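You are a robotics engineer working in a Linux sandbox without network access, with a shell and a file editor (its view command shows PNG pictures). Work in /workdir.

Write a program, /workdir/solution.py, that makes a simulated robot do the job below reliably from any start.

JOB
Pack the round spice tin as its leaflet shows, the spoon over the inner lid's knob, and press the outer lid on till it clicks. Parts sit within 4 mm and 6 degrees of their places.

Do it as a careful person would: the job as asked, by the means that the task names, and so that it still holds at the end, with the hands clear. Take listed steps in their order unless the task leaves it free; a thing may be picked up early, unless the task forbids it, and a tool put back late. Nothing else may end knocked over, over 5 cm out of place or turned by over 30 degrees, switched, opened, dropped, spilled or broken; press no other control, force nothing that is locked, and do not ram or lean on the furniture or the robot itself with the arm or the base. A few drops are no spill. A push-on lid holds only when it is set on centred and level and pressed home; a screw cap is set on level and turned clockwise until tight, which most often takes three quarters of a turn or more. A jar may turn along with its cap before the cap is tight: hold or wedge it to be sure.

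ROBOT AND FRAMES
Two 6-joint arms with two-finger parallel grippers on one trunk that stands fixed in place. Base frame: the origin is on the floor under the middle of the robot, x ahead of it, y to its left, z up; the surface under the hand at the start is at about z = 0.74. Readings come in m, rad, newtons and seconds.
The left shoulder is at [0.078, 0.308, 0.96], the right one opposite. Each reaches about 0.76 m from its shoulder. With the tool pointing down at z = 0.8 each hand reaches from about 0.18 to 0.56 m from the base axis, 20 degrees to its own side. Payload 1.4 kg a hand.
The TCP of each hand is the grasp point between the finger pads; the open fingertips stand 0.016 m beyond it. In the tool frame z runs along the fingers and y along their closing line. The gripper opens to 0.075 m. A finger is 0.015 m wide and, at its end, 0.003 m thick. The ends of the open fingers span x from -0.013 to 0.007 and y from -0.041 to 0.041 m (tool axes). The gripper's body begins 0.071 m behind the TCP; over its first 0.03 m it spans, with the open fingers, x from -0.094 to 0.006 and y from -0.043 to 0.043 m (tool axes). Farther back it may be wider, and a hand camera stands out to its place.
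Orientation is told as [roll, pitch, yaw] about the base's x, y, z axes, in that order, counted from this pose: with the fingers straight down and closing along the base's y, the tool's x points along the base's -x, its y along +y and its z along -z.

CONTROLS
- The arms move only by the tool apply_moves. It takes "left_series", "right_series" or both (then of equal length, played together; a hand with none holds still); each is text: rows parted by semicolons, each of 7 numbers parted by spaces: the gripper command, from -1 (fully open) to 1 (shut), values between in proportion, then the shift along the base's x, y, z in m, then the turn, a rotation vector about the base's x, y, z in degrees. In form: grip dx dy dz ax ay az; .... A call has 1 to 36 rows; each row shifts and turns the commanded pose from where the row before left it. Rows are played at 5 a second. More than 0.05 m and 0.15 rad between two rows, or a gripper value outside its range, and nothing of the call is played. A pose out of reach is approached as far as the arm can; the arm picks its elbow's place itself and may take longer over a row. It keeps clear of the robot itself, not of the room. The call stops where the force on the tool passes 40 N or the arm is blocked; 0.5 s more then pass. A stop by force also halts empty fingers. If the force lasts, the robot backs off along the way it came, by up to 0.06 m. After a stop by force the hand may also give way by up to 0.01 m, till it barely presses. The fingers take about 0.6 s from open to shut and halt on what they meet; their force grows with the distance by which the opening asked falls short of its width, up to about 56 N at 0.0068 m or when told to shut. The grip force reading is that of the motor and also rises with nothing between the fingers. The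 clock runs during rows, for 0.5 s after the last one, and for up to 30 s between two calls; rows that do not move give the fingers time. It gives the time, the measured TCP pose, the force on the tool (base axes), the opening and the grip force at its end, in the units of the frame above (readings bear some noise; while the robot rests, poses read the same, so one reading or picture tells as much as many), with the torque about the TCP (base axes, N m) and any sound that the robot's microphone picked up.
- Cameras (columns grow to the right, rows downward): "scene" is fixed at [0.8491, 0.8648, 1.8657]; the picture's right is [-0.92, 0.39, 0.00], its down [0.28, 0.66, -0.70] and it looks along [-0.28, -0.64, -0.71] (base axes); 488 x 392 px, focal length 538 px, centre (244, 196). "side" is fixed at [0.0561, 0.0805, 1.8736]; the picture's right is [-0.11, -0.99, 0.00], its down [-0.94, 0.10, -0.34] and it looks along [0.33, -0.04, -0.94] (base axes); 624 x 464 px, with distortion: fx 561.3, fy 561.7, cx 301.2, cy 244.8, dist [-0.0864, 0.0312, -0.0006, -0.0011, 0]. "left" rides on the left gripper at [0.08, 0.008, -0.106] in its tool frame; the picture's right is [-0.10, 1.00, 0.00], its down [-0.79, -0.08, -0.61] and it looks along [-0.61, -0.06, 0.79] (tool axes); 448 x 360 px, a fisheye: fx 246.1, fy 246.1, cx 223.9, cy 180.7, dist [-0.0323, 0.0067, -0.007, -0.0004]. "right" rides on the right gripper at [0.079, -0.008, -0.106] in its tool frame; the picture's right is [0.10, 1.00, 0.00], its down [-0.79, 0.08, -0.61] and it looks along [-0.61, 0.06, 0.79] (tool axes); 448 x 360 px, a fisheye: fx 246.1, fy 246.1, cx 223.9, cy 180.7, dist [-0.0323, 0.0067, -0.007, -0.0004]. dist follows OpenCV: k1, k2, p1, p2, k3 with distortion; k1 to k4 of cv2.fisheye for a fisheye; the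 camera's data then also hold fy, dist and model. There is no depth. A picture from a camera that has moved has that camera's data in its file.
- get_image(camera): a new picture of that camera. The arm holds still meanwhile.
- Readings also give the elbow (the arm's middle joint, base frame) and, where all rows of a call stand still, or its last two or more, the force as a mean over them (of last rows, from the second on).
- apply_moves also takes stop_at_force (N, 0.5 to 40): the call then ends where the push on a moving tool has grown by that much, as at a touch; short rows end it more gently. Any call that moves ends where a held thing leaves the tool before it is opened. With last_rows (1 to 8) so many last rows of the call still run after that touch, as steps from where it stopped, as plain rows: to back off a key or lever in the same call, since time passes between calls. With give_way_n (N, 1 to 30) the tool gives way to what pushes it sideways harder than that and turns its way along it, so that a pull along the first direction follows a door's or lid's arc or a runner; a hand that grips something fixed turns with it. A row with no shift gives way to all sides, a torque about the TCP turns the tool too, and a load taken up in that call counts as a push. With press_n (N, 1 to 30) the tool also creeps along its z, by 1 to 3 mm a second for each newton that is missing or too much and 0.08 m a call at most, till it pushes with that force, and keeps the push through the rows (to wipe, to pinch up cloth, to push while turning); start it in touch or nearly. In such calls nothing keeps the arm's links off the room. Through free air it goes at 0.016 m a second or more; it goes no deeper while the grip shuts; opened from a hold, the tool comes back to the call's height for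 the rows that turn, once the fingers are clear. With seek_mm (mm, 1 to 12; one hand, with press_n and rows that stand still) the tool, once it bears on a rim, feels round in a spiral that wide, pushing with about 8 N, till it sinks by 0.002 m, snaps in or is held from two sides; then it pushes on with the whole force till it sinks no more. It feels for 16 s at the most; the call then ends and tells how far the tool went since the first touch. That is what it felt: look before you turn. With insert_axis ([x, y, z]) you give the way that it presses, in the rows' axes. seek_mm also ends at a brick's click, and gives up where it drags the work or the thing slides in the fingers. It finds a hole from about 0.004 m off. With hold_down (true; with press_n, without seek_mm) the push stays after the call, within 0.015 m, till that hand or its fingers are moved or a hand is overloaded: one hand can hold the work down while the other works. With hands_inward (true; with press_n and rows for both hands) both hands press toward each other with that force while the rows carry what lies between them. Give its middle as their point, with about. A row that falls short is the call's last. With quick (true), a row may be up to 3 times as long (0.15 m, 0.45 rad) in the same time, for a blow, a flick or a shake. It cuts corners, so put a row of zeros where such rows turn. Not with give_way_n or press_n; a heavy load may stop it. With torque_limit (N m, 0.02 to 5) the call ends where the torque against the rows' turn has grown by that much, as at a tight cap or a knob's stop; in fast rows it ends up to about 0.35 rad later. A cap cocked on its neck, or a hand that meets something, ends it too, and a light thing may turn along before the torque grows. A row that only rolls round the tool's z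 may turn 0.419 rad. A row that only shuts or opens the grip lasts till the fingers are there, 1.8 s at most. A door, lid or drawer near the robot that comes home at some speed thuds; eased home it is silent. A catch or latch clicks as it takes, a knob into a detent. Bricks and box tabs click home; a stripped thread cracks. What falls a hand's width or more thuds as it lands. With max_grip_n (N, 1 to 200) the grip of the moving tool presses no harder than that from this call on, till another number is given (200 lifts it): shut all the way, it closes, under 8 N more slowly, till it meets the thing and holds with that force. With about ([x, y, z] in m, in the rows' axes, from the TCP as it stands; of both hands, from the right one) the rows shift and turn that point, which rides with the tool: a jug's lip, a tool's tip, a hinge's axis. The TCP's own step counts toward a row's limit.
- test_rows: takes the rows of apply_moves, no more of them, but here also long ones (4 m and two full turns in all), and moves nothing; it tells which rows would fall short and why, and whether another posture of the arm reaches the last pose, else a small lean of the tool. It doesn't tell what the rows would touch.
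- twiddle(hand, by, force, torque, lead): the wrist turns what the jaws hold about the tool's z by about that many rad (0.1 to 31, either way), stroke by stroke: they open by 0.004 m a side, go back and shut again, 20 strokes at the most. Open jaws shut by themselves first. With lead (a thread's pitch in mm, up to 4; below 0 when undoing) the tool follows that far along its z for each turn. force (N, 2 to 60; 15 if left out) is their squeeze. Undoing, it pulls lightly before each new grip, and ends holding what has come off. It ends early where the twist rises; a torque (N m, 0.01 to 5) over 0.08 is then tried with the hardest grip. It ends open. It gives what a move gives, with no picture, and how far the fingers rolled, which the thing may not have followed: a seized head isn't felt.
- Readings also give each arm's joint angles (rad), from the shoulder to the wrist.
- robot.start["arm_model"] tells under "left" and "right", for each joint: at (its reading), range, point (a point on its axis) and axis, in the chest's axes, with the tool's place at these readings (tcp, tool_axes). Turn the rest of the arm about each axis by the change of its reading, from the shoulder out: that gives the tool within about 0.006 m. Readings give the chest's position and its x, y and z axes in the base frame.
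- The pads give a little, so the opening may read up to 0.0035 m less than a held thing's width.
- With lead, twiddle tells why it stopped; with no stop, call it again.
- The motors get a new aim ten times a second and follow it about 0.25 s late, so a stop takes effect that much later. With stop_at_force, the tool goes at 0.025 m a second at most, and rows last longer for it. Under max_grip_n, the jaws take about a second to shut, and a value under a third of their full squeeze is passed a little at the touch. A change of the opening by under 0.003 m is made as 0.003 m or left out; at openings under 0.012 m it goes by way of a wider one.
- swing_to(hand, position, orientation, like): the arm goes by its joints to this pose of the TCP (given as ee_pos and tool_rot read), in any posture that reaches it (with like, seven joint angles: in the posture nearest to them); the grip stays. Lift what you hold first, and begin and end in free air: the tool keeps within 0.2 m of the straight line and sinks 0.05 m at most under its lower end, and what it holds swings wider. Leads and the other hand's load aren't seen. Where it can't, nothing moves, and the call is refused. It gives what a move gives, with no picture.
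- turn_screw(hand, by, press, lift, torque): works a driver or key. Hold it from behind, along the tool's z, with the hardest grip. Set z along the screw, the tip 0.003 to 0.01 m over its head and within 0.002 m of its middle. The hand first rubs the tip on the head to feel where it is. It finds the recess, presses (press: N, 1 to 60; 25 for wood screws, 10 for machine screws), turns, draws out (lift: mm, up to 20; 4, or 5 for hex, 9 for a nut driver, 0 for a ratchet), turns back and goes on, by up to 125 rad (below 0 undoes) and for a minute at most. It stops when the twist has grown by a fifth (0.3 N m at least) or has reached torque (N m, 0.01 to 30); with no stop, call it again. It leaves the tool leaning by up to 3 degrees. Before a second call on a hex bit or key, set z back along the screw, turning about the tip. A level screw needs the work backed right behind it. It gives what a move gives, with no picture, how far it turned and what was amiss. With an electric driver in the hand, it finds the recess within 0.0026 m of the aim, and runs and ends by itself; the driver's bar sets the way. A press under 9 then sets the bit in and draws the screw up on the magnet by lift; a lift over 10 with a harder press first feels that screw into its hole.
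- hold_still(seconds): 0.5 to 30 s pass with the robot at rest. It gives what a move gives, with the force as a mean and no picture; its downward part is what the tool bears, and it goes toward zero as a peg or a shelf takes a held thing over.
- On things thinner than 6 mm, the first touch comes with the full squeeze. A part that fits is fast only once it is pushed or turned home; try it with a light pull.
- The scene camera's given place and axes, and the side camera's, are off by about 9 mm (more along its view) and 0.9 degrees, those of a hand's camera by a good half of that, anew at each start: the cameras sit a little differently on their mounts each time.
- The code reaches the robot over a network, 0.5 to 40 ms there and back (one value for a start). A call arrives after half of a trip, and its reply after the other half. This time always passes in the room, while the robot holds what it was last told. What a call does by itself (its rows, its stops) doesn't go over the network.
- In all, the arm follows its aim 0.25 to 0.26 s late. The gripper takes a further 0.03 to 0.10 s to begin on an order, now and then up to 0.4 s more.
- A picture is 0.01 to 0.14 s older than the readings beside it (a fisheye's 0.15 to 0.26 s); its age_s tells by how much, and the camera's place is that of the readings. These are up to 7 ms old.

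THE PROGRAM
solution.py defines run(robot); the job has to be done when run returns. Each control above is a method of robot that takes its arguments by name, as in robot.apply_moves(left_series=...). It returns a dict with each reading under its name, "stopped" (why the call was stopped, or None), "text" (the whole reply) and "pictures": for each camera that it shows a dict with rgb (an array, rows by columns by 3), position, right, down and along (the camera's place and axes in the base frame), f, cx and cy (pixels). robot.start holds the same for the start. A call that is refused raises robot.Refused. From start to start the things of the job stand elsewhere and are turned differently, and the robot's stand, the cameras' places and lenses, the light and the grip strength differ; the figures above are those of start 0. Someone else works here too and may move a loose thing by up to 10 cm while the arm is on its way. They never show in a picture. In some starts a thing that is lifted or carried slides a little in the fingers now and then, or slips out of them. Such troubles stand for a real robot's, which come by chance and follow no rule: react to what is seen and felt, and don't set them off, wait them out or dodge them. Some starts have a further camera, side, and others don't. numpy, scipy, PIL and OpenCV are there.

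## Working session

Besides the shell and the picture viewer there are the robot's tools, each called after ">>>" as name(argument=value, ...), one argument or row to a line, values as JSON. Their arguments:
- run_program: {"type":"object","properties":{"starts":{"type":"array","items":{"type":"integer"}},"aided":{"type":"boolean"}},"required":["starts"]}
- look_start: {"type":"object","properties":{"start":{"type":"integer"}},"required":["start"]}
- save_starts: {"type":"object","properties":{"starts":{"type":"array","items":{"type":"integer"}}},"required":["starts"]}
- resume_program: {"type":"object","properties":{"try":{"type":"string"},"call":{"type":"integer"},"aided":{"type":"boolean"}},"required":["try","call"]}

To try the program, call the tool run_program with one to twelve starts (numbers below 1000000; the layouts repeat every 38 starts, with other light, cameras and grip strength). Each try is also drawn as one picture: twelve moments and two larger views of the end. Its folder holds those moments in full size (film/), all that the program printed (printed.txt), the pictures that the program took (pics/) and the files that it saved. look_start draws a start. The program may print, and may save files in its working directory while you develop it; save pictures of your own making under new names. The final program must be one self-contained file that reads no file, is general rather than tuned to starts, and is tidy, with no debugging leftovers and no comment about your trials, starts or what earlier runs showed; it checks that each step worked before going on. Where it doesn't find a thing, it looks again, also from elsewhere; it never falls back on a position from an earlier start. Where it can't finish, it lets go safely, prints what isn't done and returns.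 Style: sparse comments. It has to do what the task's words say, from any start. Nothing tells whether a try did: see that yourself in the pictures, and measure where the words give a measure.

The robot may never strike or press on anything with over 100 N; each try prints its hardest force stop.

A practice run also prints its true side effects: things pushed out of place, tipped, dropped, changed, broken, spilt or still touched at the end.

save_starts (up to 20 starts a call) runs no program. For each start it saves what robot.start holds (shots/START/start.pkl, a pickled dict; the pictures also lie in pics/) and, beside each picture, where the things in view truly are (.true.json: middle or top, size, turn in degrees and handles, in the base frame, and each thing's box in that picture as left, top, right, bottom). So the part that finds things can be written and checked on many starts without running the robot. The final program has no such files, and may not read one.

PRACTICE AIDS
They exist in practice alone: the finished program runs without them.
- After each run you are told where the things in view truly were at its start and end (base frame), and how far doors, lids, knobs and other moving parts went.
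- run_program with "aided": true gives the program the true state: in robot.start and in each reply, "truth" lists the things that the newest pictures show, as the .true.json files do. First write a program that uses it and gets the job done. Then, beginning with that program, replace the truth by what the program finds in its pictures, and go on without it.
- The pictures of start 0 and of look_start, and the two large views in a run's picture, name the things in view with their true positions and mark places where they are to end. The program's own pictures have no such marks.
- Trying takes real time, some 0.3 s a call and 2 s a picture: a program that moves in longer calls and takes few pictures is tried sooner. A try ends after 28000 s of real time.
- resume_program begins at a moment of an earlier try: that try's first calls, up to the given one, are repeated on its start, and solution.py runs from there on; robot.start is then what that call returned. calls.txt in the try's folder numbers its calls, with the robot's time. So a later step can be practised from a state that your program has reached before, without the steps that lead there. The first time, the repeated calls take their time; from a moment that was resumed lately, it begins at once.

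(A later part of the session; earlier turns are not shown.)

```bash
cd /workdir && cat src/50_view.py src/60_plan.py
```

```text
# ---------------------------------------------------------------- looking

BEAM_FRONT, BEAM_BOTTOM, BEAM_TOP = 0.169, 0.802, 0.862


def in_sight(picture, camera, points, things):
    """Which points (base frame) a picture from this camera pose can show."""
    C = camera.into(points)
    clear = picture.shows(picture.pixels(C)) & (C[:, 2] > 0.01)
    share = np.clip((BEAM_TOP - points[:, 2]) / np.maximum(camera.p[2] - points[:, 2], 1e-3), 0, 1)
    clear &= points[:, 0] + share * (camera.p[0] - points[:, 0]) > BEAM_FRONT
    for thing in things:
        if thing.known and clear.any():
            clear &= ~thing.hides(points, camera.p)
    return clear


def peaks(points, votes, least, apart, most):
    """Indices of the best votes, no two of them closer than apart."""
    votes, best = votes.copy(), []
    while len(best) < most and len(votes) and votes.max() > least:
        best.append(int(votes.argmax()))
        votes[np.linalg.norm(points - points[best[-1]], axis=1) < apart] = -1
    return best


class View:
    """One picture of a hand's camera, and the fit of the things' outlines to it."""

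    def __init__(self, arm, picture, things):
        self.arm, self.picture, self.things, self.belief = arm, picture, things, arm.belief
        picture.cover_gripper(arm.mount, arm.width)
        self.match, self.share = {}, {}

    @property
    def camera(self):
        return self.arm.pose @ self.arm.mount

    def parts(self, things):
        """The pieces of the things' outlines that are in sight."""
        parts, camera = [], self.camera
        for thing in things:
            if thing.known:
                pose, facing, shown = thing.pose, 0, 0
                others = [t for t in self.things if t is not thing and not t.doubted]
                for outline in thing.outlines:
                    faces = outline.faces(pose.into(camera.p))
                    clear = faces & in_sight(self.picture, camera, pose.out(outline.points), others)
                    facing, shown = facing + faces.sum() * outline.tells, shown + clear.sum() * outline.tells
                    if clear.sum() >= 6:
                        parts.append((thing, outline.only(clear)))
                self.share[thing] = shown / max(facing, 1)
        return parts

    def fit(self, parts, start=None, widest=12.0):
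        i = self.belief.index(dict.fromkeys(self.arm.keys + [key for thing, _ in parts for key in thing.keys]))
        things = list(dict.fromkeys(thing for thing, _ in parts))

        def poses(x):
            values = self.belief.values(i, x)
            camera = (self.arm.pose_at(values) @ self.arm.mount).inv()
            seen = {thing: camera @ thing.pose_at(values) for thing in things}
            return [seen[thing] for thing, _ in parts]

        fit = Fit(self.picture, [outline for _, outline in parts], poses, self.belief.mean[i],
                  self.belief.covariance[np.ix_(i, i)], None if start is None else start[i], widest)
        fit.index, fit.state = i, self.belief.mean.copy()
        fit.state[i] = fit.x
        fit.matches, fit.weakest, order = {}, {}, np.argsort(-fit.found / (fit.seen + 4))
        for thing in things:
            best = [k for k in order if parts[k][0] is thing and parts[k][1].tells][:thing.shape.telling]
            fit.matches[thing] = fit.found[best].sum() / max(fit.seen[best].sum(), 12)
            fit.weakest[thing] = min(fit.match[best], default=0.0)
        return fit

    def guesses(self, parts, key):
        """States to start a fit from, where the slot key is too uncertain for the fit to find its way."""
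        i = self.belief.slots[key]
        root = np.linalg.cholesky(self.belief.covariance[np.ix_(i, i)])
        draws = np.random.default_rng(0).normal(0, 1.3, (3000, len(i))) @ root.T
        votes = np.zeros(len(draws))

        def seen(thing, change):
            values = self.belief.values(i, self.belief[key] + change)
            return (self.arm.pose_at(values) @ self.arm.mount).inv() @ thing.pose_at(values)

        for thing in dict.fromkeys(thing for thing, _ in parts if key in thing.keys + self.arm.keys):
            here, outlines = seen(thing, 0.0), [outline for t, outline in parts if t is thing]
            twists = draws @ np.array([twist_between(here, seen(thing, step)) for step in np.eye(len(i)) * 1e-4]) * 1e4
            R = Rotation.from_rotvec(twists[:, 3:]).as_matrix() @ here.R
            votes += edge_votes(self.picture, outlines, here.p + twists[:, :3], R, 2.0)
        states = np.tile(self.belief.mean, (3, 1))
        states[:, i] += draws[np.argsort(-votes)[:3]]
        return states

    def learn(self, things, unsure=None, widest=12.0):
        """Fit what is in sight of these things, and take over what the outlines that match tell."""
        parts = self.parts(things)
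        if not parts:
            return
        fits = [self.fit(parts, None, widest)]
        fits += [self.fit(parts, start, 6) for start in (self.guesses(parts, unsure) if unsure else [])]
        fit = max(fits, key=lambda f: f.found.sum() - 0.3 * f.strain)
        self.match.update(fit.matches)
        good = [part for part, match in zip(parts, fit.match) if match > 0.35 and self.confirms(part[0])]
        if good:
            fit = self.fit(good, fit.state, 2)
            self.belief.condition(fit.index, fit.x, fit.covariance)

    def confirms(self, thing):
        return self.match.get(thing, 0.0) > 0.45

    def misses(self, thing):
        """The thing should show well and does not."""
        return (thing in self.match and not self.confirms(thing) and self.share[thing] > 0.4
                and norm(thing.pose.p - self.camera.p) < 0.42)

    def refit(self, thing, spread):
        """Look for a thing that has shifted by about this spread."""
        kept = self.belief.mean.copy(), self.belief.covariance.copy(), self.match.get(thing, 0.0)
        thing.loosen(spread)
        self.learn([thing], thing.name)
        if self.match.get(thing, 0.0) < max(0.6, kept[2] + 0.15):
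            self.belief.mean, self.belief.covariance, self.match[thing] = kept

    def places(self, step, z=TABLE):
        """A grid of the places on the table that the picture shows well enough."""
        camera = self.camera
        x, y = np.meshgrid(np.arange(0.16, 0.86, step), np.arange(-0.60, 0.38, step))
        points = np.stack([x.ravel(), y.ravel(), np.full(x.size, z)], 1)
        ray = camera.p - points
        points = points[(np.linalg.norm(ray, axis=1) < 0.48) & (unit(ray)[:, 2] > 0.58)]
        return points[in_sight(self.picture, camera, points + 0.02 * UP, [])]

    def ground(self, C, z):
        """Where the ray through a point in the camera's frame meets the height z."""
        camera = self.camera
        ray = camera.R @ C
        return camera.p + ray * (z - camera.p[2]) / ray[2]

    def votes(self, outlines, places, yaws, blur):
        camera = self.camera
        R = camera.R.T @ Rotation.from_rotvec(np.multiply.outer(yaws, UP)).as_matrix()
        return edge_votes(self.picture, outlines, camera.into(places), R, blur)

    def colours(self, pose, points):
        """The colour features of points on a thing, against those of the table around it."""
        def logs(local):
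            uv = self.picture.pixels(self.camera.into(pose.out(local)))
            return np.log(sample(self.picture.smooth, uv) + 6) @ FEATURES, self.picture.shows(uv)

        table, shown = logs(np.vstack([circle(r, 0.0, 36) for r in (0.06, 0.09, 0.12)]))
        return logs(points)[0] - np.median(table[shown] if shown.any() else table, axis=0)

    def spice_colour(self, pose):
        return np.median(self.colours(pose, np.vstack([circle(r, CUP_HEIGHT, 12) for r in (0.006, 0.013, 0.019)])), 0)

    def shows_spoon(self, pose):
        """Handle and bowl stand out from the table, which shows through the ring."""
        brass = np.vstack([np.linspace([0.015, 0, 0.007], [0.038, 0, 0.007], 8), circle(0.005, 0.012, 8) + [BOWL, 0, 0]])
        brass, hole = (np.linalg.norm(self.colours(pose, points) * [0.5, 1, 1], axis=1)
                       for points in (brass, circle(0.002, 0.004, 6)))
        return np.percentile(brass, 20) > max(0.2, np.median(hole))

# ---------------------------------------------------------------- planning

# Sections of a finger in the tool frame: z, front and back in x, thickness.
FINGER_SECTIONS = np.array([[16, -3.5, 7.3, 2.6], [8, -11.2, 6.8, 4.4], [0, -17.7, 6.3, 6.2], [-8, -23, 5.8, 8],
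                            [-24, -34, 5, 15.7], [-52, -78, 5, 27], [-62, -92, 5, 27]]) / 1000
HAND_BODY = np.array([*itertools.product(np.linspace(-94, 6, 5), np.linspace(-48, 48, 4), [-69]),
                      *itertools.product((-100, 20), (-50, 50), (-110, -190)),
                      *itertools.product((50, 66, 96), (-22, 0, 22), (-95, -125))]) / 1000
WORK_EDGE = 0.39
TRAVEL_HEIGHT = 0.072
PITCHES = np.radians([-20, -10, 0, 8, 15, 20, 25, 30, 35, 40, 45, 50, 56])
HEADINGS = np.radians(np.arange(-110, 111, 10))
RELAY_COST = 3.0

Carry = collections.namedtuple("Carry", "cost arm grip pitch turned yaw spot")


def hand_points(opening):
    z = -np.sort(-np.r_[np.arange(0.016, -0.024, -0.004), np.linspace(-0.024, -0.062, 6)])
    front, back, thickness = (np.interp(-z, -FINGER_SECTIONS[:, 0], FINGER_SECTIONS[:, k]) for k in (1, 2, 3))
    finger = np.vstack([np.c_[front + k * (back - front), opening / 2 + outer * thickness, z]
                        for k, outer in ((0, 0), (0, 1), (0.5, 1), (1, 1))])
    return np.vstack([finger, finger * [1, -1, 1], HAND_BODY])


def underside(shape):
    return np.vstack([circle(radius, 0.0, 12) + [x, 0, 0] for x, radius, _, _ in shape.solids])


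def upright(thing):
    pose = thing.pose
    return Pose(pose.p, rz(bearing(pose.R[:, 0]) if thing.shape is SPOON else 0.0))


class Room:
    """What stands in a hand's way, each thing taken as solid down to the table."""

    def __init__(self, scene, without=None):
        things = [t for t in scene.things if t.known and t is not without and not isinstance(t.carrier, Arm)
                  and (t.carrier or not t.doubted)]
        self.solids = np.array([[*t.pose.out(np.array([x, 0, top])), radius, t.shape is TIN]
                                for t in things for x, radius, _, top in t.shape.solids]).reshape(-1, 5)
        self.leaflet = scene.leaflet.pose if scene.leaflet.known else None

    def clearance(self, points, centre=None):
        """The least gap around each set of points; about a centre inside the tin, that is hollow."""
        x, y, z = np.moveaxis(points, -1, 0)
        gap = np.minimum(np.maximum(x - BEAM_FRONT, z - BEAM_TOP), np.maximum(WORK_EDGE - y, z - TABLE - 0.06))
        for *middle, top, radius, hollow in self.solids:
            across = np.hypot(x - middle[0], y - middle[1]) - radius
            if hollow and centre is not None and norm(centre - middle) < radius:
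                across = -across - 0.002
            gap = np.minimum(gap, np.maximum(across, z - top))
        if self.leaflet:
            x, y, z = np.moveaxis(self.leaflet.into(points), -1, 0)
            slope = (z * LEAFLET_DEPTH - x * LEAFLET_HEIGHT) / np.hypot(LEAFLET_DEPTH, LEAFLET_HEIGHT)
            gap = np.minimum(gap, np.max([np.abs(y) - LEAFLET_HALF, slope, z - LEAFLET_HEIGHT], 0) - 0.008)
        return gap.min(-1)

    def gaps(self, poses, points, centre=None):
        return self.clearance(np.array([pose.out(points) for pose in poses]), centre)


def ways(arm, room, pose, grips, fine=False):
    """The cost and the turn of each way to hold a thing at this pose. Round things count the best turn alone."""
    outward, best = bearing(pose.p - shoulder(arm.hand)), {}
    for grip in grips:
        holds = []
        for pitch, turned in itertools.product(PITCHES, outward + HEADINGS if grip.turns is None else grip.turns):
            tool = pose @ grip.hold(turned, pitch)
            cost = arm.strain(tool) + ((pitch - 0.15) / (0.25 if fine else 0.5)) ** 2
            if cost < np.inf:
                holds.append((cost + arm.strain(tool.moved(TRAVEL_HEIGHT * UP)) / 2, pitch, turned, tool))
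        if holds:
            points = hand_points(grip.width + 0.005 if fine else grip.opening)
            gaps = room.gaps([tool for *_, tool in holds], points, pose.p[:2])
            for (cost, pitch, turned, _), gap in zip(holds, gaps + (0.006 if fine else 0.0)):
                cost += 30 * np.exp(-gap / 0.003) + 2 * np.exp(-gap / 0.012) + grip.cost
                key = grip, pitch, None if grip.turns is None else turned
                if gap > 0.002 and cost < best.get(key, (np.inf,))[0]:
                    best[key] = cost, turned
    return best


def link(arm, here, there, goal, spot=None):
    """The cheapest carry between two sets of ways."""
    carries = [Carry(here[key][0] + there[key][0], arm, key[0], key[1], here[key][1],
                     bearing(goal.R[:, 0]) + (there[key][1] if key[2] is None else 0.0), spot)
               for key in here if key in there]
    return min(carries, key=lambda carry: carry.cost, default=Carry(np.inf, *[None] * 6))


def free_spots(room, thing, arm, count):
    """Roomy places on the table that this arm and the right one reach with ease."""
    x, y = np.meshgrid(np.arange(0.27, 0.58, 0.015), np.arange(-0.44, 0.24, 0.015))
    places = np.stack([x.ravel(), y.ravel(), np.full(x.size, TABLE)], 1)
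    gap = room.clearance(places[:, None] + circle(min(thing.shape.radius, 0.095), 0.0, 16))
    stretch = sum((np.linalg.norm((places - shoulder(hand))[:, :2], axis=1) - 0.38) ** 2 for hand in {arm.hand, "right"})
    votes = np.where(gap > 0.015, 10 + np.minimum(gap, 0.06) / 0.02 - stretch / 0.01, -1)
    return places[peaks(places, votes, 0, 0.05, count)]


def plan_carry(scene, thing, goal):
    """How to bring a thing to its goal in the tin: at once with the right hand, or by way of a free spot."""
    right, room, shape = scene.arms["right"], Room(scene, thing), thing.shape
    packed = thing.carrier is scene.tin
    at_goal = ways(right, room, goal, shape.grips[:1], fine=True)
    here = {arm: ways(arm, room, upright(thing), shape.grips, packed) for arm in scene.arms.values()}
    best = link(right, here[right], at_goal, goal)
    for arm in here:
        if min([cost for cost, _ in here[arm].values()], default=np.inf) + RELAY_COST > best.cost:
            continue
        for spot in free_spots(room, thing, arm, 4):
            outward = bearing(spot - shoulder("right"))
            for yaw in outward + np.radians([0, 45, -45, 90, -90]) if shape is SPOON else [0.0]:
                pose = Pose(spot - at(along(yaw) * BOWL / 2 * (shape is SPOON), 0), rz(yaw))
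                first = link(arm, here[arm], ways(arm, room, pose, shape.grips), pose, pose.p)
                second = link(right, ways(right, room, pose, shape.grips[:1]), at_goal, goal)
                if first.cost + second.cost + RELAY_COST < best.cost:
                    best = first._replace(cost=first.cost + second.cost + RELAY_COST)
    if best.cost == np.inf:
        raise Trouble("no hand can get at it")
    return best


def plan_route(scene, arm, goal):
    """Poses that lead to the goal: straight up, over all that stands about, and straight down."""
    points, room, best = hand_points(arm.width), Room(scene), (-np.inf, None)
    if arm.load:
        points = np.vstack([points, arm.pose.into(arm.load.pose.out(underside(arm.load.shape)))])
    home = np.array([0.40, -0.15 * SIDE[arm.hand]])
    for height, detour in itertools.product(TRAVEL_HEIGHT + np.array([0, 0.02, 0.05, 0.09, 0.13]), (0, 0.4, 1)):
        a, b = (pose.moved(max(0, TABLE + height - pose.out(points)[:, 2].min()) * UP) for pose in (arm.pose, goal))
        straight = line(arm.hand, a, b, 0.02)
        middle = straight[(len(straight) - 1) // 2]
        middle = middle.moved(at(home - middle.p[:2], 0) * detour)
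        path = line(arm.hand, a, middle, 0.02) + line(arm.hand, middle, b, 0.02)
        if all(arm.strain(pose, 0.02) < np.inf for pose in path):
            gaps = room.gaps([arm.pose, goal] + path, points)
            if gaps[2:].min() > best[0] + 0.002:
                best = gaps[2:].min(), [a, middle, b, goal]
            if best[0] > min(0.013, max(0.004, gaps[:2].min() - 0.002)):
                break
    if best[0] < 0:
        raise Trouble(f"there is no clear way for the {arm.hand} hand")
    return best[1]


def visible_share(scene, arm, tool, thing):
    points = thing.pose.out(underside(thing.shape) + thing.shape.height * UP * 0.8)
    return in_sight(scene.pictures[arm.hand], tool @ arm.mount, points, []).mean()


def plan_viewpoint(scene, arm, point, turned=0.0, distance=0.24):
    """A pose from which the camera sees the point from above, clear of the fingers; None if there is none."""
    room, points, outward = Room(scene), hand_points(OPEN), bearing(point - shoulder(arm.hand))
    ahead, best = arm.mount.out(distance * unit(np.array([0, -0.33, 1]))), (np.inf, None)
    for heading, pitch in itertools.product(HEADINGS[1::2], np.radians([-10, 0, 12, 24])):
        R = tool_axes(outward + heading, pitch)
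        tool = Pose(point - R @ ahead, R)
        cost = arm.strain(tool) + 2 * (heading - turned) ** 2 + (pitch / 0.3) ** 2
        if cost < best[0] and room.gaps([tool], points)[0] > 0.02:
            shown = in_sight(scene.pictures[arm.hand], tool @ arm.mount, point + circle(0.03, 0.0, 8), [])
            best = min(best, (cost + 30 * (1 - shown.mean()), tool), key=lambda option: option[0])
    return best[1]
```

```bash
cd /workdir && cat exp/dbg.py; cat runs/013_start2/trace.txt; cat runs/013_start2/calls.txt | cut -c1-250
```

```text
import pickle, time, sys, traceback
TRUE_NAME={'tin':'round spice tin','inner lid':'flat inner lid','outer lid':'deep outer lid','spoon':'brass spice spoon',**{n:n+' cup' for n in SPICES}}
def f1(v): return '['+' '.join('%5.1f'%x for x in v)+']'
class Rec:
    def __init__(s,robot):
        s.r=robot; s.log=[('start',{},s.slim(robot.start))]; s.last=robot.start; s.start=robot.start; s.Refused=robot.Refused; s.truth={}; s.fresh=set(); s.note(robot.start); s.snaps=[]; s.lines=[]; s.job=None; s.name='tin'; s.tin0=s.true('tin')[0][:2] if s.true('tin') else 0
    def slim(s,out): return {**{k:v for k,v in out.items() if k!='arm_model'},'pictures':{c:{k:v for k,v in p.items() if k!='rgb'} for c,p in out.get('pictures',{}).items()}}
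    def note(s,out):
        for t in out.get('truth',[]): s.truth[t['name']]=t
        if 'truth' in out: s.fresh={t['name'] for t in out['truth']}
    def say(s,*a): s.lines.append('%3d '%(len(s.log)-1)+' '.join(map(str,a)))
    def __getattr__(s,n):
        def f(**k):
            out=getattr(s.r,n)(**k); s.log.append((n,k,s.slim(out))); s.note(out)
            if 'left_ee_pos' in out:
                s.last=out; ex=[l for l in out['text'].split('\n') if l and not l.startswith(('left','right','chest','time','picture','truth'))]
                if ex and n!='get_image' or out.get('stopped'): s.say('!!',out.get('stopped'),ex)
            return out
        return f
    def true(s,n):
        tr=s.truth.get(TRUE_NAME.get(n))
        if tr:
            yaw=np.radians(tr['yaw']); return at(np.array(tr['centre'][:2])-.0285*(n=='spoon')*along(yaw),tr['foot_top_z'][0]),yaw,tr['tilt']
    def save(s):
        pickle.dump(s.log,open('log.pkl','wb')); pickle.dump(s.snaps,open('snaps.pkl','wb')); open('trace.txt','w').write('\n'.join(s.lines)+'\n')
def state(S):
    B=S.belief; nm={c:n for n,c in S.spices.items()}; sh={TIN:'tin',**{s:n for n,s in CUPS.items()},INNER_LID:'inner',OUTER_LID:'outer',SPOON:'spoon',LEAFLET:'leaflet'}
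    return dict(mean=B.mean.copy(),cov=B.covariance.astype(np.float64),slots=dict(B.slots),
      arms={h:dict(q=a.q,lag=a.lag,width=a.width,mount=(a.mount.p,a.mount.R),reading=(a.reading.p,a.reading.R),load=a.load and a.load.name) for h,a in S.arms.items()},
      things=[dict(key=t.name,name=nm.get(t,t.name),shape=sh[t.shape],rest=(t.rest.p,t.rest.R) if t.known else None,carrier=t.carrier and t.carrier.keys[0],doubted=t.doubted,sightings=t.sightings,colours=list(t.colours)) for t in S.things+[S.leaflet]])
_look=Scene.look
def look(S,arm,*a,**k):
    rb=S.robot; st=state(S); t0=time.process_time(); v=_look(S,arm,*a,**k); fr=sys._getframe(1); tags=[]
    while fr and len(tags)<3: tags.append(fr.f_code.co_name); fr=fr.f_back
    tag='<'.join(t for t in tags if t not in('run','pack','watch','<genexpr>'))[:22]
    nm={c:n for n,c in S.spices.items()}; st.update(call=len(rb.log)-1,hand=arm.hand,tag=tag,target=rb.name,truth=dict(rb.truth),fresh=set(rb.fresh),after={nm.get(t,t.name):(t.pose.p,t.pose.R,v.match.get(t)) for t in S.things if t.known},cam=(v.camera.p,v.camera.R)); rb.snaps.append(st)
    t=S.spices.get(rb.name) or next((x for x in S.things if x.name==rb.name),None); txt=''
    if t and t.known and S.tin.known:
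        rel=t.pose.p-S.tin.pose.p; txt='%-5s est%s m%.2f/%.2f'%(rb.name[:5],f1(rel*1000),v.match.get(t,-1),v.match.get(S.tin,-1)); tr,tt=rb.true(rb.name),rb.true('tin')
        if t.carrier is arm: txt+=' tilt%.1f'%np.degrees(np.arccos(min(1,t.pose.R[2,2])))
        if tr and tt: txt+=' err%s%s t%d'%(f1((rel-tr[0]+tt[0])*1000),'' if TRUE_NAME[rb.name] in rb.fresh else '(old)',tr[2])+(' yaw%.1f'%np.degrees(wrap(bearing(t.pose.R[:,0])-tr[1])) if t.shape is SPOON else '')
    rb.say(arm.hand[0],'%-22s'%tag,txt,'F%s w%.1f %.1fs'%(f1(arm.force),arm.width*1000,time.process_time()-t0),' '.join('?%s:%.2f'%(nm.get(x,x.name)[:5],v.match[x]) for x in S.things if v.misses(x)))
    return v
Scene.look=look
_pack=Packing.pack
def pack(J,name,*a,**k): J.scene.robot.name=name; return _pack(J,name,*a,**k)
Packing.pack=pack
_plan=plan_carry
def plan_carry(S,t,goal):
    c=_plan(S,t,goal); S.robot.say('PLAN',S.robot.name,c.arm.hand,'cost %.1f pitch %.0f turned %.0f yaw %.0f x %.3f'%(c.cost,np.degrees(c.pitch),np.degrees(c.turned),np.degrees(c.yaw),c.grip.point[0]),'spot',c.spot); return c
_move=Arm.move
def move(a,*P,**k):
    _move(a,*P,**k); m=a.miss(P[-1])@rz(bearing(a.pose.p-shoulder(a.hand))); a.robot.say('  mv',sys._getframe(1).f_code.co_name[:8],'miss',f1(-m*1000),'z %.0f'%(((a.load.pose.p if a.load else a.pose.out(FINGERTIP))[2]-TABLE)*1000),'Fz %.1f'%a.force[2])
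Arm.move=move
_push=Arm.push
def push(a,p,F):
    p0=a.pose.p; _push(a,p,F); a.robot.say('  push',f1(F),'F',f1(a.force),'moved',f1((a.pose.p-p0)*1000))
Arm.push=push
_nudge=Packing.nudge
def nudge(J,cup,goal):
    rb=J.scene.robot; keep=rb.name; rb.name=next(n for n,c in J.scene.spices.items() if c is cup); rb.say('NUDGE',rb.name,f1((goal().p-cup.pose.p)*1000))
    try: _nudge(J,cup,goal)
    finally: rb.name=keep
Packing.nudge=nudge
def summary(rb):
    if not rb.true('tin'): return
    tin=rb.true('tin')[0]; P={n:rb.true(n)[0]-tin for n in TRUE_NAME if rb.true(n)}
    ring=[n for n in SPICES if n in BEARINGS and norm(P[n][:2])<.08]; a=bearing(np.sum([P[n][:2]@rz(BEARINGS[n])[:2,:2] for n in ring],0)) if ring else 0
    E={n:norm(P[n][:2]-(RING*along(a+BEARINGS[n]) if n in SPICES and n in BEARINGS else 0))*1000 for n in P if n!='tin'}
    print('ERR',' '.join('%s %.1f'%(n[:3],e) for n,e in E.items()),'spoonyaw %.1f'%np.degrees(wrap(rb.true('spoon')[1]-a-BEARINGS['spoon'])),'z',' '.join('%.0f'%(P[n][2]*1000) for n in ('inner lid','spoon','outer lid')))
def run(robot):
    rb=Rec(robot); t0=time.process_time(); global print; import builtins; plain=builtins.print
    def print(*a): plain(*a); rb.say('>>',*a)
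    try: J=rb.job=Packing(rb); main(J,rb) if 'main' in globals() else J.run()
    except Exception: print(traceback.format_exc()[-900:])
    finally:
        try: summary(rb)
        except Exception as e: print('no summary',e)
        print('tin moved %.0f'%(1000*norm(rb.true('tin')[0][:2]-rb.tin0)) if rb.true('tin') else '','nudges',sum('NUDGE' in l for l in rb.lines),'calls',len(rb.log),'pics',len(rb.snaps),'t %.0f cpu %.0f'%(rb.last['time_s'],time.process_time()-t0)); rb.save()
  1   mv travel miss [ -0.5   0.0   0.2] z 224 Fz 1.0
  2   mv travel miss [ -0.8  -0.7   0.7] z 225 Fz -0.2
  3 r survey                 tin   est[  0.0   0.0   0.0] m0.81/0.81 err[  0.0   0.0   0.0] t0 F[ -1.2   0.7  -0.2] w75.2 1.2s 
  4   mv travel miss [  0.1   1.2   0.5] z 235 Fz 0.9
  5 r survey                 tin   est[  0.0   0.0   0.0] m0.78/0.78 err[  0.0   0.0   0.0] t0 F[  0.8  -0.3   0.9] w75.2 0.6s 
  6   mv travel miss [-33.1  -0.7  -1.7] z 192 Fz 0.7
  6 >> Traceback (most recent call last):
  File "solution.py", line 1712, in run
    try: J=rb.job=Packing(rb); main(J,rb) if 'main' in globals() else J.run()
                                                                      ~~~~~^^
  File "solution.py", line 1624, in run
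    self.survey(NAMES, thorough=True)
    ~~~~~~~~~~~^^^^^^^^^^^^^^^^^^^^^^
  File "solution.py", line 1361, in survey
    self.go(arm, pose)
    ~~~~~~~^^^^^^^^^^^
  File "solution.py", line 1334, in go
    arm.travel(*plan_route(self.scene, arm, pose))
    ~~~~~~~~~~^^^^^^^^^^^^^^^^^^^^^^^^^^^^^^^^^^^^
  File "solution.py", line 760, in travel
    raise Trouble(f"the {self.hand} arm was stopped on its way ({self.stopped})")
<run_path>.Trouble: the right arm was stopped on its way (None)

  6 >> ERR inn 300.4 out 269.1 spo 266.2 sal 388.6 fen 228.3 chi 312.4 tur 184.2 pep 232.6 cor 175.2 cum 367.4 spoonyaw -77.0 z 0 0 0
  6 >> tin moved 0 nudges 0 calls 7 pics 2 t 14 cpu 4
1 2.8 s apply_moves
2 5.2 s apply_moves
3 5.2 s get_image
4 9.4 s apply_moves
5 9.4 s get_image
6 13.9 s apply_moves
```

```bash
cd /workdir && awk '/PLAN inner/{f=1} f' runs/013_start0/trace.txt | cut -c1-170 | head -60
```

```text
332 PLAN inner lid right cost 1.3 pitch 8 turned -8 yaw 26 x 0.000 spot None
334   mv travel miss [  1.4   0.0  -1.4] z 62 Fz 1.0
335 r check<take<fetch       inner est[-136.7 -244.3   0.4] m0.99/0.57 err[  0.3   0.7   0.4] t0 F[  0.4   0.5   1.0] w41.8 0.3s 
336   mv take miss [ -3.3   0.1  -2.3] z 28 Fz 0.3
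337 r check<take<fetch       inner est[-136.7 -244.3   0.5] m1.00/0.41 err[  0.3   0.7   0.5] t0 F[ -0.3  -0.7   0.3] w41.8 0.5s ?tin:0.41
338   mv take miss [ -2.0  -0.2  -1.5] z 6 Fz 1.6
339   mv settle miss [ -0.2  -0.1   0.0] z 8 Fz 0.6
341   mv take miss [  3.7   0.9   3.0] z 75 Fz -1.5
342 r take<fetch             inner est[-133.1 -243.8  75.4] m0.79/0.68 tilt1.3 err[ -0.1   0.2   2.4] t1 F[ -0.1  -0.2  -1.5] w14.8 0.4s 
343   mv travel miss [ -2.7   1.7  -4.6] z 63 Fz -0.2
344 r                        inner est[ -3.6   0.0  63.2] m0.85/1.00 tilt0.6 err[ -0.6   0.0   2.2] t1 F[  0.1  -0.4  -0.2] w14.8 0.1s 
345   mv settle miss [ -3.7   0.7  -3.0] z 57 Fz -0.5
346   mv settle miss [ -0.8  -0.3  -3.2] z 57 Fz -0.5
347   mv settle miss [  0.8   0.1   0.7] z 61 Fz -0.8
348   mv settle miss [  1.1   0.1  -0.3] z 60 Fz -1.2
349 r align<pass_edge        inner est[  0.2   0.8  60.8] m0.68/0.89 tilt0.3 err[ -0.8   0.8   1.8] t1 F[ -2.3  -1.0  -1.2] w14.8 0.1s 
350   mv pass_edg miss [  0.2   0.4   0.2] z 49 Fz -0.1
351   mv land miss [ -2.1   0.0  -2.3] z 48 Fz 0.0
352 r land                   inner est[ -3.7  -1.8  57.5] m0.84/0.91 tilt0.3 err[ -1.7  -0.8  11.5] t1 F[ -0.3   0.2   0.0] w14.8 0.3s 
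353   mv land miss [ -0.9  -0.7   9.0] z 55 Fz 1.5
354   mv land miss [ -0.8  -0.7   9.0] z 55 Fz 2.3
355   mv land miss [ -0.5  -0.7   9.1] z 55 Fz 3.8
356   mv land miss [ -0.5  -0.7   9.0] z 54 Fz 5.2
356 >> inner lid: something is in the way of setting it down
357   mv travel miss [-10.3  20.2  -1.2] z 54 Fz 1.1
358 r set_down<recover       inner est[-96.6 -317.7  46.9] m0.70/0.73 tilt5.4 err[ -0.6   1.3  13.9] t6 F[  1.1   3.3   1.1] w14.8 0.6s ?chill:0.42
359   mv land miss [-12.5  23.3   2.3] z 7 Fz 5.9
360 r land<set_down          inner est[-99.9 -318.0   8.0] m0.76/0.39 tilt5.7 err[ -0.9   1.0  14.0] t6 F[  0.0   6.3   5.9] w14.8 0.2s 
361   mv land miss [-12.7  23.1   6.9] z 7 Fz 7.4
362   mv land miss [-12.5  23.1   7.0] z 7 Fz 6.5
363   mv land miss [-12.5  23.0   6.8] z 7 Fz 8.3
364   mv land miss [-12.4  23.0   6.8] z 7 Fz 7.7
364 >> ay of setting it down

During handling of the above exception, another exception occurred:

Traceback (most recent call last):
  File "solution.py", line 1712, in run
    try: J=rb.job=Packing(rb); main(J,rb) if 'main' in globals() else J.run()
                                                                      ~~~~~^^
  File "solution.py", line 1634, in run
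    self.recover(name)
    ~~~~~~~~~~~~^^^^^^
  File "solution.py", line 1611, in recover
    self.set_down(arm, Pose(spot, rz(bearing(arm.load.pose.R[:, 0]))))
    ~~~~~~~~~~~~~^^^^^^^^^^^^^^^^^^^^^^^^^^^^^^^^^^^^^^^^^^^^^^^^^^^^^
  File "solution.py", line 1472, in set_down
    self.land(arm, lambda: spot, 0.01, 0.005)
    ~~~~~~~~~^^^^^^^^^^^^^^^^^^^^^^^^^^^^^^^^
  File "solution.py", line 1459, in land
    raise Trouble("something is in the way of setting it down")
<run_path>.Trouble: something is in the way of setting it down

364 >> ERR inn 333.7 out 302.3 spo 176.3 sal 0.0 fen 1.2 chi 0.7 tur 1.3 pep 1.2 cor 2.4 cum 2.0 spoonyaw 11.6 z -6 0 0
364 >> tin moved 0 nudges 1 calls 365 pics 107 t 562 cpu 45
```

```bash
cd /workdir && awk '/PLAN inner/{f=1} f' runs/013_start5/trace.txt | cut -c1-170 | head -120
```

```text
289 PLAN inner lid right cost 1.2 pitch 8 turned -23 yaw 15 x 0.000 spot None
291   mv travel miss [  1.0  -0.1  -2.4] z 61 Fz 1.0
292 r check<take<fetch       inner est[-92.0 -219.9   0.9] m1.00/0.67 err[  0.0  -0.9   0.9] t0 F[ -0.6  -0.2   1.0] w42.1 0.2s 
293   mv take miss [ -1.3  -0.4  -0.1] z 30 Fz 0.8
294 r check<take<fetch       inner est[-92.0 -220.0   0.9] m1.00/0.47 err[  0.0  -1.0   0.9] t0 F[ -1.2   0.0   0.8] w42.1 0.2s 
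295   mv take miss [ -1.2   0.7  -1.6] z 7 Fz 0.8
296   mv settle miss [  0.9  -0.0   1.6] z 10 Fz -1.6
297   mv settle miss [ -0.5   0.1  -0.2] z 8 Fz 0.2
299   mv take miss [  0.2   0.4  -0.2] z 72 Fz -1.4
300 r take<fetch             inner est[-91.7 -219.3  72.6] m0.87/0.67 tilt0.2 err[  0.3  -0.3   1.6] t0 F[ -0.3  -1.1  -1.4] w14.8 0.2s 
301   mv travel miss [  0.2   3.8  -5.7] z 62 Fz -1.0
302 r                        inner est[ -1.2   4.1  62.2] m0.92/0.76 tilt0.4 err[ -0.2   0.1   2.2] t1 F[  0.0   0.8  -1.0] w14.8 0.1s 
303   mv settle miss [  0.2  -1.3  -0.2] z 60 Fz -1.1
304   mv settle miss [  0.2  -0.3  -0.3] z 60 Fz -0.9
305 r align<pass_edge        inner est[ -0.1  -0.1  61.0] m0.91/0.94 tilt0.1 err[ -0.1   0.9   2.0] t0 F[  0.0  -0.2  -0.9] w14.8 0.1s 
306   mv pass_edg miss [ -1.5  -0.1  -0.7] z 48 Fz 0.4
307   mv land miss [ -0.6  -0.2   1.2] z 51 Fz -1.8
308 r land                   inner est[ -0.9  -0.7  52.6] m0.96/0.75 tilt0.2 err[ -0.9   0.3   1.6] t0 F[  0.7  -0.4  -1.8] w14.8 0.1s 
309   mv land miss [  0.5  -0.5   1.6] z 47 Fz 1.9
311   mv release miss [  1.4  -0.0   0.8] z 108 Fz -0.7
312 r release                inner est[  0.4  -0.8  47.0] m0.96/0.91 err[ -0.6  -0.8   1.0] t0 F[  0.4  -0.2  -0.7] w26.6 0.1s 
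312 PLAN spoon right cost 12.0 pitch 0 turned 50 yaw 1 x 0.000 spot [0.33250369 0.00954924 0.74      ]
314   mv travel miss [  2.1   0.5  -0.1] z 57 Fz 1.0
315 r check<take<fetch       spoon est[-158.4 -26.4   1.3] m0.94/0.92 err[  0.3  -0.2   1.3] t0 yaw-0.2 F[  0.1   0.0   1.0] w46.4 0.1s 
316   mv take miss [ -1.7  -0.5   1.6] z 24 Fz 1.0
317 r check<take<fetch       spoon est[-158.4 -26.4   1.3] m0.94/0.89 err[  0.3  -0.2   1.3] t0 yaw-0.2 F[ -0.3   0.4   1.0] w46.4 0.1s 
318   mv take miss [ -1.5  -0.0  -0.9] z 2 Fz 0.9
320   mv take miss [  3.1  -0.7   4.1] z 76 Fz -1.2
321 r take<fetch             spoon est[-158.1 -29.6  80.1] m0.67/0.96 tilt1.4 err[ -0.4   2.2   5.1] t1 yaw-23.1 F[ -0.1   0.1  -1.2] w23.8 0.4s 
322   mv travel miss [  2.0   1.4  -5.1] z 50 Fz 0.7
323 r set_down<fetch         spoon est[-110.4 213.7  50.1] m0.77/0.83 tilt0.7 err[ -2.3  -2.7   5.1] t1 yaw-22.9 F[ -0.9   0.1   0.7] w23.8 0.3s 
324   mv land miss [  0.0  -0.1  -1.4] z 4 Fz 4.3
325 r land<set_down          spoon est[-110.4 210.7   4.1] m0.74/-1.00 tilt0.7 err[ -2.1  -3.2   4.1] t0 yaw-21.7 F[ -0.2   0.2   4.3] w23.8 0.2s 
326   mv land miss [  0.3   0.1   3.1] z 3 Fz 2.0
327   mv land miss [  0.0  -0.1   2.4] z 2 Fz 5.4
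328   mv land miss [  0.0   0.1   2.5] z 2 Fz 3.5
329   mv land miss [  0.4   0.1   2.8] z 3 Fz 4.4
331   mv release miss [ -1.3  -3.5  -8.1] z 47 Fz -0.7
332 r release<set_down<fetch spoon est[-109.6 212.7   0.8] m0.90/0.95 err[ -1.2  -0.7   0.8] t0 yaw0.6 F[ -0.4  -1.1  -0.7] w41.4 0.3s 
332 PLAN spoon right cost 4.7 pitch 0 turned 0 yaw 33 x 0.026 spot None
334   mv travel miss [  0.4  -2.2 -10.2] z 47 Fz 0.3
335 r check<take<fetch       spoon est[-109.3 212.8   0.8] m0.93/0.89 err[ -0.9  -0.6   0.8] t0 yaw0.5 F[  1.3   0.1   0.3] w29.5 0.1s 
336   mv take miss [ -3.6  -1.1  -6.1] z 16 Fz 0.2
337 r check<take<fetch       spoon est[-109.4 212.8   0.8] m0.95/0.77 err[ -1.0  -0.6   0.8] t0 yaw0.6 F[  1.9   1.8   0.2] w29.5 0.1s 
338   mv settle miss [  0.8   1.1   2.6] z 25 Fz -0.5
339   mv take miss [  1.3   0.4  -1.9] z 0 Fz 1.8
340   mv settle miss [  0.1  -0.5  -1.5] z 1 Fz -0.5
342   mv take miss [ -1.3  -2.7  -1.0] z 71 Fz -0.2
343 r take<fetch             spoon est[-105.7 208.7  72.1] m0.92/0.95 tilt0.3 err[ -0.5  -0.2   1.1] t0 yaw-0.5 F[ -0.3   1.1  -0.2] w9.0 0.3s 
344   mv travel miss [ -4.1  -4.2  -0.9] z 78 Fz -1.7
345 r                        spoon est[ -1.7  -6.8  79.0] m0.80/0.79 tilt0.4 err[ -1.0  -0.9   1.0] t1 yaw-1.0 F[ -2.4  -0.5  -1.7] w9.0 0.3s 
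346   mv settle miss [ -0.2   1.5  -0.1] z 72 Fz -0.2
347   mv settle miss [ -0.7   0.3  -0.9] z 71 Fz 0.1
348 r align<pass_edge        spoon est[ -0.2  -0.5  71.4] m0.88/0.83 tilt0.8 err[ -0.6  -1.5   1.4] t0 yaw-0.2 F[ -1.4  -0.9   0.1] w9.0 0.3s 
349   mv pass_edg miss [ -0.8   0.4   0.4] z 61 Fz 0.0
350   mv land miss [ -1.2  -0.6  -0.3] z 53 Fz -0.1
351 r land                   spoon est[ -0.1  -2.0  53.3] m0.95/0.78 tilt0.3 err[  0.5  -1.1   0.3] t0 yaw-0.9 F[  0.4  -0.2  -0.1] w9.0 0.3s 
352   mv land miss [ -0.6   0.4   0.1] z 48 Fz 2.4
354   mv release miss [  0.2   0.0   0.1] z 105 Fz -1.8
355 r release                spoon est[ -0.4  -1.4  49.7] m1.00/0.88 err[  0.2  -0.5   0.7] t0 yaw-0.3 F[ -0.5   0.8  -1.8] w20.9 0.4s 
355 PLAN outer lid right cost 2.2 pitch 25 turned -18 yaw 14 x 0.000 spot None
357   mv travel miss [  0.9   0.8   1.9] z 93 Fz -0.4
358 r check<take<fetch       outer est[139.2 -271.1   0.6] m0.96/-1.00 err[ -0.8  -1.1   0.6] t0 F[ -2.9   0.3  -0.4] w58.0 0.1s 
359   mv take miss [ -2.2  -0.5   1.0] z 59 Fz 0.9
360 r check<take<fetch       outer est[139.1 -271.0   0.6] m0.99/-1.00 err[ -0.9  -1.0   0.6] t0 F[  0.3  -0.4   0.9] w58.0 0.1s 
361   mv take miss [ -2.6  -0.0  -1.9] z 34 Fz -0.9
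362   mv settle miss [ -1.4   0.1  -2.2] z 34 Fz -0.5
363   mv settle miss [ -1.0   0.2  -3.1] z 33 Fz -0.7
364   mv settle miss [ -0.6   0.2  -2.4] z 33 Fz -0.6
365   mv settle miss [  0.4   0.2   1.7] z 38 Fz -0.2
367   mv take miss [ -7.7   0.5  -8.5] z 63 Fz -2.2
368 r take<fetch             outer est[132.2 -268.3  64.6] m0.76/-1.00 tilt0.9 err[ -0.8  -0.3   3.6] t1 F[  0.0  -0.3  -2.2] w30.6 0.1s 
369   mv travel miss [ -0.0   4.0  -1.9] z 77 Fz -0.4
370 r close                  outer est[ 66.4  21.7  77.3] m0.66/0.95 tilt1.2 err[ -0.6  -1.3   3.3] t1 F[ -0.2   0.1  -0.4] w30.6 0.1s 
371   mv close miss [  0.0  -2.6   2.7] z 75 Fz -1.9
372   mv settle miss [ -1.6  -0.7  -1.8] z 57 Fz -1.4
373   mv settle miss [  0.4  -0.6  -0.4] z 59 Fz -3.2
374 r align<close            outer est[  0.6  -0.5  59.2] m0.84/-1.00 tilt0.3 err[ -0.4   1.5   1.2] t0 F[  0.6   0.1  -3.2] w30.6 0.1s 
375   mv close miss [  0.8   0.2   8.2] z 46 Fz 6.9
376 r close                  outer est[  0.6   0.4  47.0] m0.85/-1.00 tilt0.4 err[  0.6   0.4   1.0] t0 F[ -3.1  -1.9   6.9] w30.6 0.1s 
377   push [ -0.0  -0.0  -8.0] F [ -0.3  -0.2  10.2] moved [ -0.9  -0.4  -0.6]
378   push [ -0.0  -0.0 -16.0] F [  0.3  -0.1  17.8] moved [ -1.5  -0.9  -1.6]
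379 !! None ['heard: snap']
379   push [ -0.0  -0.0 -22.0] F [ -0.8  -0.1  21.4] moved [ -3.6  -1.5  -3.1]
380   push [  0.0   0.0   0.0] F [ -0.5  -0.5   0.2] moved [  4.8   1.7   3.7]
382   mv release miss [  6.5   0.5   8.0] z 146 Fz -1.0
383 r release<close          outer est[  0.9  -0.2  45.7] m0.87/-1.00 err[  0.9  -0.2   0.7] t0 F[  0.1  -0.3  -1.0] w50.4 0.1s 
384   mv travel miss [  1.2   0.1  -0.8] z 223 Fz -1.2
384 >> ERR inn 0.0 out 0.0 spo 1.0 sal 1.0 fen 2.7 chi 1.0 tur 2.4 pep 1.9 cor 1.2 cum 1.3 spoonyaw 0.5 z 46 49 45
384 >> tin moved 1 nudges 1 calls 385 pics 112 t 593 cpu 46
```

```bash
cd /workdir && awk '/PLAN cumin/{f=1} f' runs/013_start9/trace.txt | grep -v '^ *File\|^ *~\|^$\|^    ' | cut -c1-190 | head -50; echo; awk '/PLAN cumin/{f=1} f' runs/013_start17/trace.txt | grep -v '^ *File\|^ *~\|^$\|^    ' | cut -c1-190 | head -80
```

```text
287 PLAN cumin right cost 8.8 pitch 15 turned 52 yaw -16 x 0.000 spot None
289   mv travel miss [  0.2   1.1   2.9] z 93 Fz -0.2
290 r check<take<fetch       cumin est[-101.4 173.6   0.5] m0.98/0.90 err[ -0.4   0.6   0.5] t0 F[ -1.6  -2.0  -0.2] w75.0 0.1s 
291   mv take miss [ -2.3   0.2  -0.6] z 49 Fz 0.5
292 r check<take<fetch       cumin est[-101.4 173.6   0.5] m0.71/0.88 err[ -0.4   0.6   0.5] t0 F[  0.3   0.7   0.5] w75.0 0.1s 
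293   mv take miss [ -2.5   0.7  -2.9] z 32 Fz 0.7
294   mv settle miss [ -3.4   0.6  -3.0] z 32 Fz 0.2
295   mv settle miss [ -3.7   0.6  -3.2] z 32 Fz 0.3
296   mv settle miss [ -1.3   0.5  -2.7] z 32 Fz 0.0
297   mv settle miss [  0.7   0.5  -0.9] z 34 Fz -1.5
299   mv take miss [ -0.6   0.5  -0.1] z 72 Fz -1.2
300 r take<fetch             cumin est[-102.2 173.0  72.7] m1.00/0.91 tilt0.1 err[ -0.2   0.0   0.7] t0 F[  0.2  -0.4  -1.2] w54.0 0.2s 
301   mv travel miss [  2.2  -0.6   1.5] z 69 Fz 0.2
302 r                        cumin est[ 60.3 -12.9  71.5] m1.00/0.06 tilt0.7 err[ -0.7   0.1  -1.5] t1 F[  3.1   1.5   0.2] w54.0 1.7s ?tin:0.06 ?salt:0.08 ?coria:0.15
302 >> cumin: the tin is no longer where it was
303   mv travel miss [ -9.1 -10.7  -0.9] z 54 Fz 0.8
304 r set_down<recover       cumin est[-168.4  54.0  58.0] m0.93/0.04 tilt14.8 err[-106.4  31.0  21.0] t23 F[ -1.4  -2.6   0.8] w53.2 1.0s ?turme:0.04 ?salt:0.12 ?peppe:0.22
305   mv land miss [  0.8  -6.5  36.2] z 41 Fz 17.5
306 r land<set_down          cumin est[-167.4  64.8  47.0] m0.71/0.05 tilt6.9 err[-116.4  27.8  15.0] t20 F[ -1.9  -5.0  17.5] w53.4 1.1s ?turme:0.06 ?peppe:0.18
307   mv land miss [  3.8  -1.8  27.9] z 28 Fz 15.0
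308   mv land miss [  3.7  -1.9  27.7] z 28 Fz 15.6
309   mv land miss [  3.8  -1.8  27.7] z 28 Fz 16.8
310   mv land miss [  3.9  -1.9  27.7] z 28 Fz 17.2
310 >> o longer where it was
During handling of the above exception, another exception occurred:
Traceback (most recent call last):
<run_path>.Trouble: something is in the way of setting it down
310 >> ERR inn 262.4 out 394.5 spo 119.8 sal 1.0 fen 6.6 chi 6.5 tur 14.4 pep 9.6 cor 3.2 cum 120.4 spoonyaw 113.6 z 0 0 0
310 >> tin moved 112 nudges 0 calls 311 pics 94 t 509 cpu 43

297 PLAN cumin left cost 12.5 pitch 8 turned -8 yaw -44 x 0.000 spot [0.33 0.04 0.74]
299   mv travel miss [ -0.6   1.7  -2.7] z 221 Fz -0.2
300   mv travel miss [  1.6  -2.5   1.6] z 92 Fz 0.4
301 l check<take<fetch       cumin est[ -2.5 315.7   0.6] m1.00/0.86 err[ -0.5   0.7   0.6] t0 F[ -3.1  -0.2   0.4] w72.7 0.2s 
302   mv take miss [ -1.2   0.1  -1.9] z 48 Fz 0.8
303 l check<take<fetch       cumin est[ -2.4 315.7   0.6] m0.83/0.91 err[ -0.4   0.7   0.6] t0 F[ -0.7  -0.8   0.8] w72.7 0.2s 
304   mv take miss [  0.6   0.1  -1.1] z 34 Fz -0.2
306   mv take miss [  0.5   1.4  -1.7] z 70 Fz -1.3
307 l take<fetch             cumin est[ -1.3 316.9  70.6] m1.00/0.85 tilt0.6 err[ -0.3  -0.1   0.6] t0 F[  0.1  -0.6  -1.3] w54.0 0.3s 
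308   mv travel miss [  0.1  -1.1  -2.9] z 52 Fz -0.2
309 l set_down<fetch         cumin est[-158.3 111.7  52.8] m1.00/0.64 tilt0.7 err[ -0.3   0.7   0.8] t1 F[ -0.2   0.3  -0.2] w54.0 0.2s 
310   mv land miss [ -0.5  -0.6  -0.3] z 5 Fz 0.4
311 l land<set_down          cumin est[-158.4 113.3   4.9] m0.93/-1.00 tilt0.3 err[ -1.4   0.3   0.9] t1 F[  0.6   0.4   0.4] w54.0 0.1s 
312   mv land miss [  0.8  -0.4   0.1] z 0 Fz 2.6
314   mv release miss [  1.2   0.5   3.0] z 88 Fz -0.4
315 l release<set_down<fetch cumin est[-156.5 112.8   0.5] m1.00/0.76 err[ -0.5   0.8   0.5] t0 F[  0.0   0.9  -0.4] w72.0 0.2s 
315 PLAN cumin right cost 9.4 pitch 20 turned 51 yaw -6 x 0.000 spot None
317   mv travel miss [ -0.2   2.8  -2.1] z 222 Fz 0.0
318   mv travel miss [  0.3   0.3   1.3] z 91 Fz 0.6
319 r check<take<fetch       cumin est[-156.6 112.9   0.6] m0.94/0.85 err[ -0.6   0.9   0.6] t0 F[ -1.4  -1.6   0.6] w74.9 0.2s 
320   mv take miss [ -3.2  -0.5  -4.4] z 46 Fz 0.6
321 r check<take<fetch       cumin est[-156.6 112.9   0.5] m0.79/0.70 err[ -0.6   0.9   0.5] t0 F[ -0.7  -0.9   0.6] w74.9 0.1s 
322   mv settle miss [ -0.8  -0.2   0.1] z 50 Fz -0.9
323   mv take miss [ -0.8   0.2  -2.3] z 33 Fz 0.8
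324   mv settle miss [  0.0   0.2   0.5] z 36 Fz -1.2
326   mv take miss [ -1.4  -2.0  -0.2] z 72 Fz -1.7
327 r take<fetch             cumin est[-156.0 110.4  72.4] m1.00/0.85 tilt0.4 err[ -1.0   0.4   1.4] t0 F[ -0.3   0.5  -1.7] w53.2 0.2s 
328   mv travel miss [ -1.3  -1.1  -0.2] z 68 Fz -0.9
329 r                        cumin est[ 56.1 -13.0  67.9] m1.00/0.01 tilt0.7 err[ -6.9  -1.0  -6.1] t1 F[  3.8   1.4  -0.9] w53.2 1.6s ?tin:0.01 ?outer:0.19 ?peppe:0.25 ?salt:0.00 ?fenug:0.1
329 >> cumin: the tin is no longer where it was
330   mv travel miss [-10.5   0.5  -9.2] z 46 Fz -0.6
331 r set_down<recover       cumin est[-192.6  59.9  47.1] m1.00/0.08 tilt1.0 err[ -0.6  -0.1   2.1] t1 F[ -1.2  -1.8  -0.6] w53.2 1.5s ?tin:0.08 ?peppe:0.10 ?turme:0.03 ?salt:0.16
332   mv land miss [ -1.1   0.0  -1.0] z 4 Fz -1.1
333 r land<set_down          cumin est[-188.1  66.8   4.2] m0.94/0.84 tilt0.2 err[ -1.1   0.8   1.2] t0 F[  0.5   0.3  -1.1] w53.2 0.7s ?coria:0.35
334   mv land miss [ -0.2   0.4   0.4] z 0 Fz 1.5
336   mv release miss [  2.3  -0.5   2.9] z 96 Fz -0.7
337 r release<set_down<recov cumin est[-187.6  68.4   0.5] m1.00/0.77 err[ -0.6   0.4   0.5] t0 F[ -0.4  -0.5  -0.7] w71.3 0.4s 
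337 PLAN cumin right cost 8.7 pitch 20 turned 61 yaw -6 x 0.000 spot None
339   mv travel miss [  2.0   0.6   3.2] z 93 Fz 0.7
340 r check<take<fetch       cumin est[-187.7  68.3   0.6] m0.98/0.89 err[ -0.7   0.3   0.6] t0 F[  0.3   0.1   0.7] w75.0 0.2s 
341   mv take miss [ -0.4  -0.4  -1.6] z 49 Fz 0.3
342 r check<take<fetch       cumin est[-187.8  68.3   0.6] m0.75/0.68 err[ -0.8   0.3   0.6] t0 F[ -0.4  -0.4   0.3] w75.0 0.2s 
343   mv take miss [ -0.1  -1.3  -0.9] z 34 Fz 0.8
345   mv take miss [ -1.8  -1.2   0.1] z 72 Fz -1.3
346 r take<fetch             cumin est[-187.9  65.7  72.8] m1.00/0.80 tilt0.5 err[ -1.9  -0.3   1.8] t1 F[ -0.5   0.1  -1.3] w54.6 0.2s 
347   mv travel miss [  2.1   0.4   3.1] z 71 Fz -0.9
348 r                        cumin est[ 59.0 -10.1  71.8] m1.00/0.06 tilt0.3 err[ -3.0  -0.1  -1.2] t0 F[  3.5   1.8  -0.9] w54.6 1.6s ?tin:0.06 ?outer:0.18 ?salt:0.00 ?fenug:0.03 ?coria:0.1
348 >> cumin: the tin is no longer where it was
349   mv travel miss [-12.1   2.5  -9.2] z 46 Fz 0.1
350 r set_down<recover       cumin est[-199.5  55.7  43.6] m0.07/0.41 tilt2.6 err[-19.5  -4.3  14.6] t43 F[ -0.5  -1.8   0.1] w53.3 1.2s ?tin:0.41 ?turme:0.30 ?cumin:0.07
351   mv land miss [  2.3   1.1  -0.6] z 4 Fz 1.4
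352 r land<set_down          cumin est[-179.4  73.2  16.2] m0.73/0.92 tilt1.7 err[ -9.4   2.2  27.2] t44 F[ -1.2   0.2   1.4] w53.3 0.6s 
353   mv land miss [  8.7  -1.9  14.6] z 15 Fz 4.9
354   mv land miss [  8.7  -1.8  14.6] z 15 Fz 5.6
355   mv land miss [  8.5  -1.4  14.5] z 14 Fz 5.1
356   mv land miss [  8.4  -1.4  14.6] z 15 Fz 4.5
356 >> o longer where it was
During handling of the above exception, another exception occurred:
Traceback (most recent call last):
<run_path>.Trouble: something is in the way of setting it down
356 >> ERR inn 280.9 out 272.8 spo 179.8 sal 1.4 fen 0.8 chi 1.6 tur 0.8 pep 1.2 cor 2.5 cum 243.0 spoonyaw 50.7 z 0 0 0
356 >> tin moved 2 nudges 0 calls 357 pics 109 t 568 cpu 51
```

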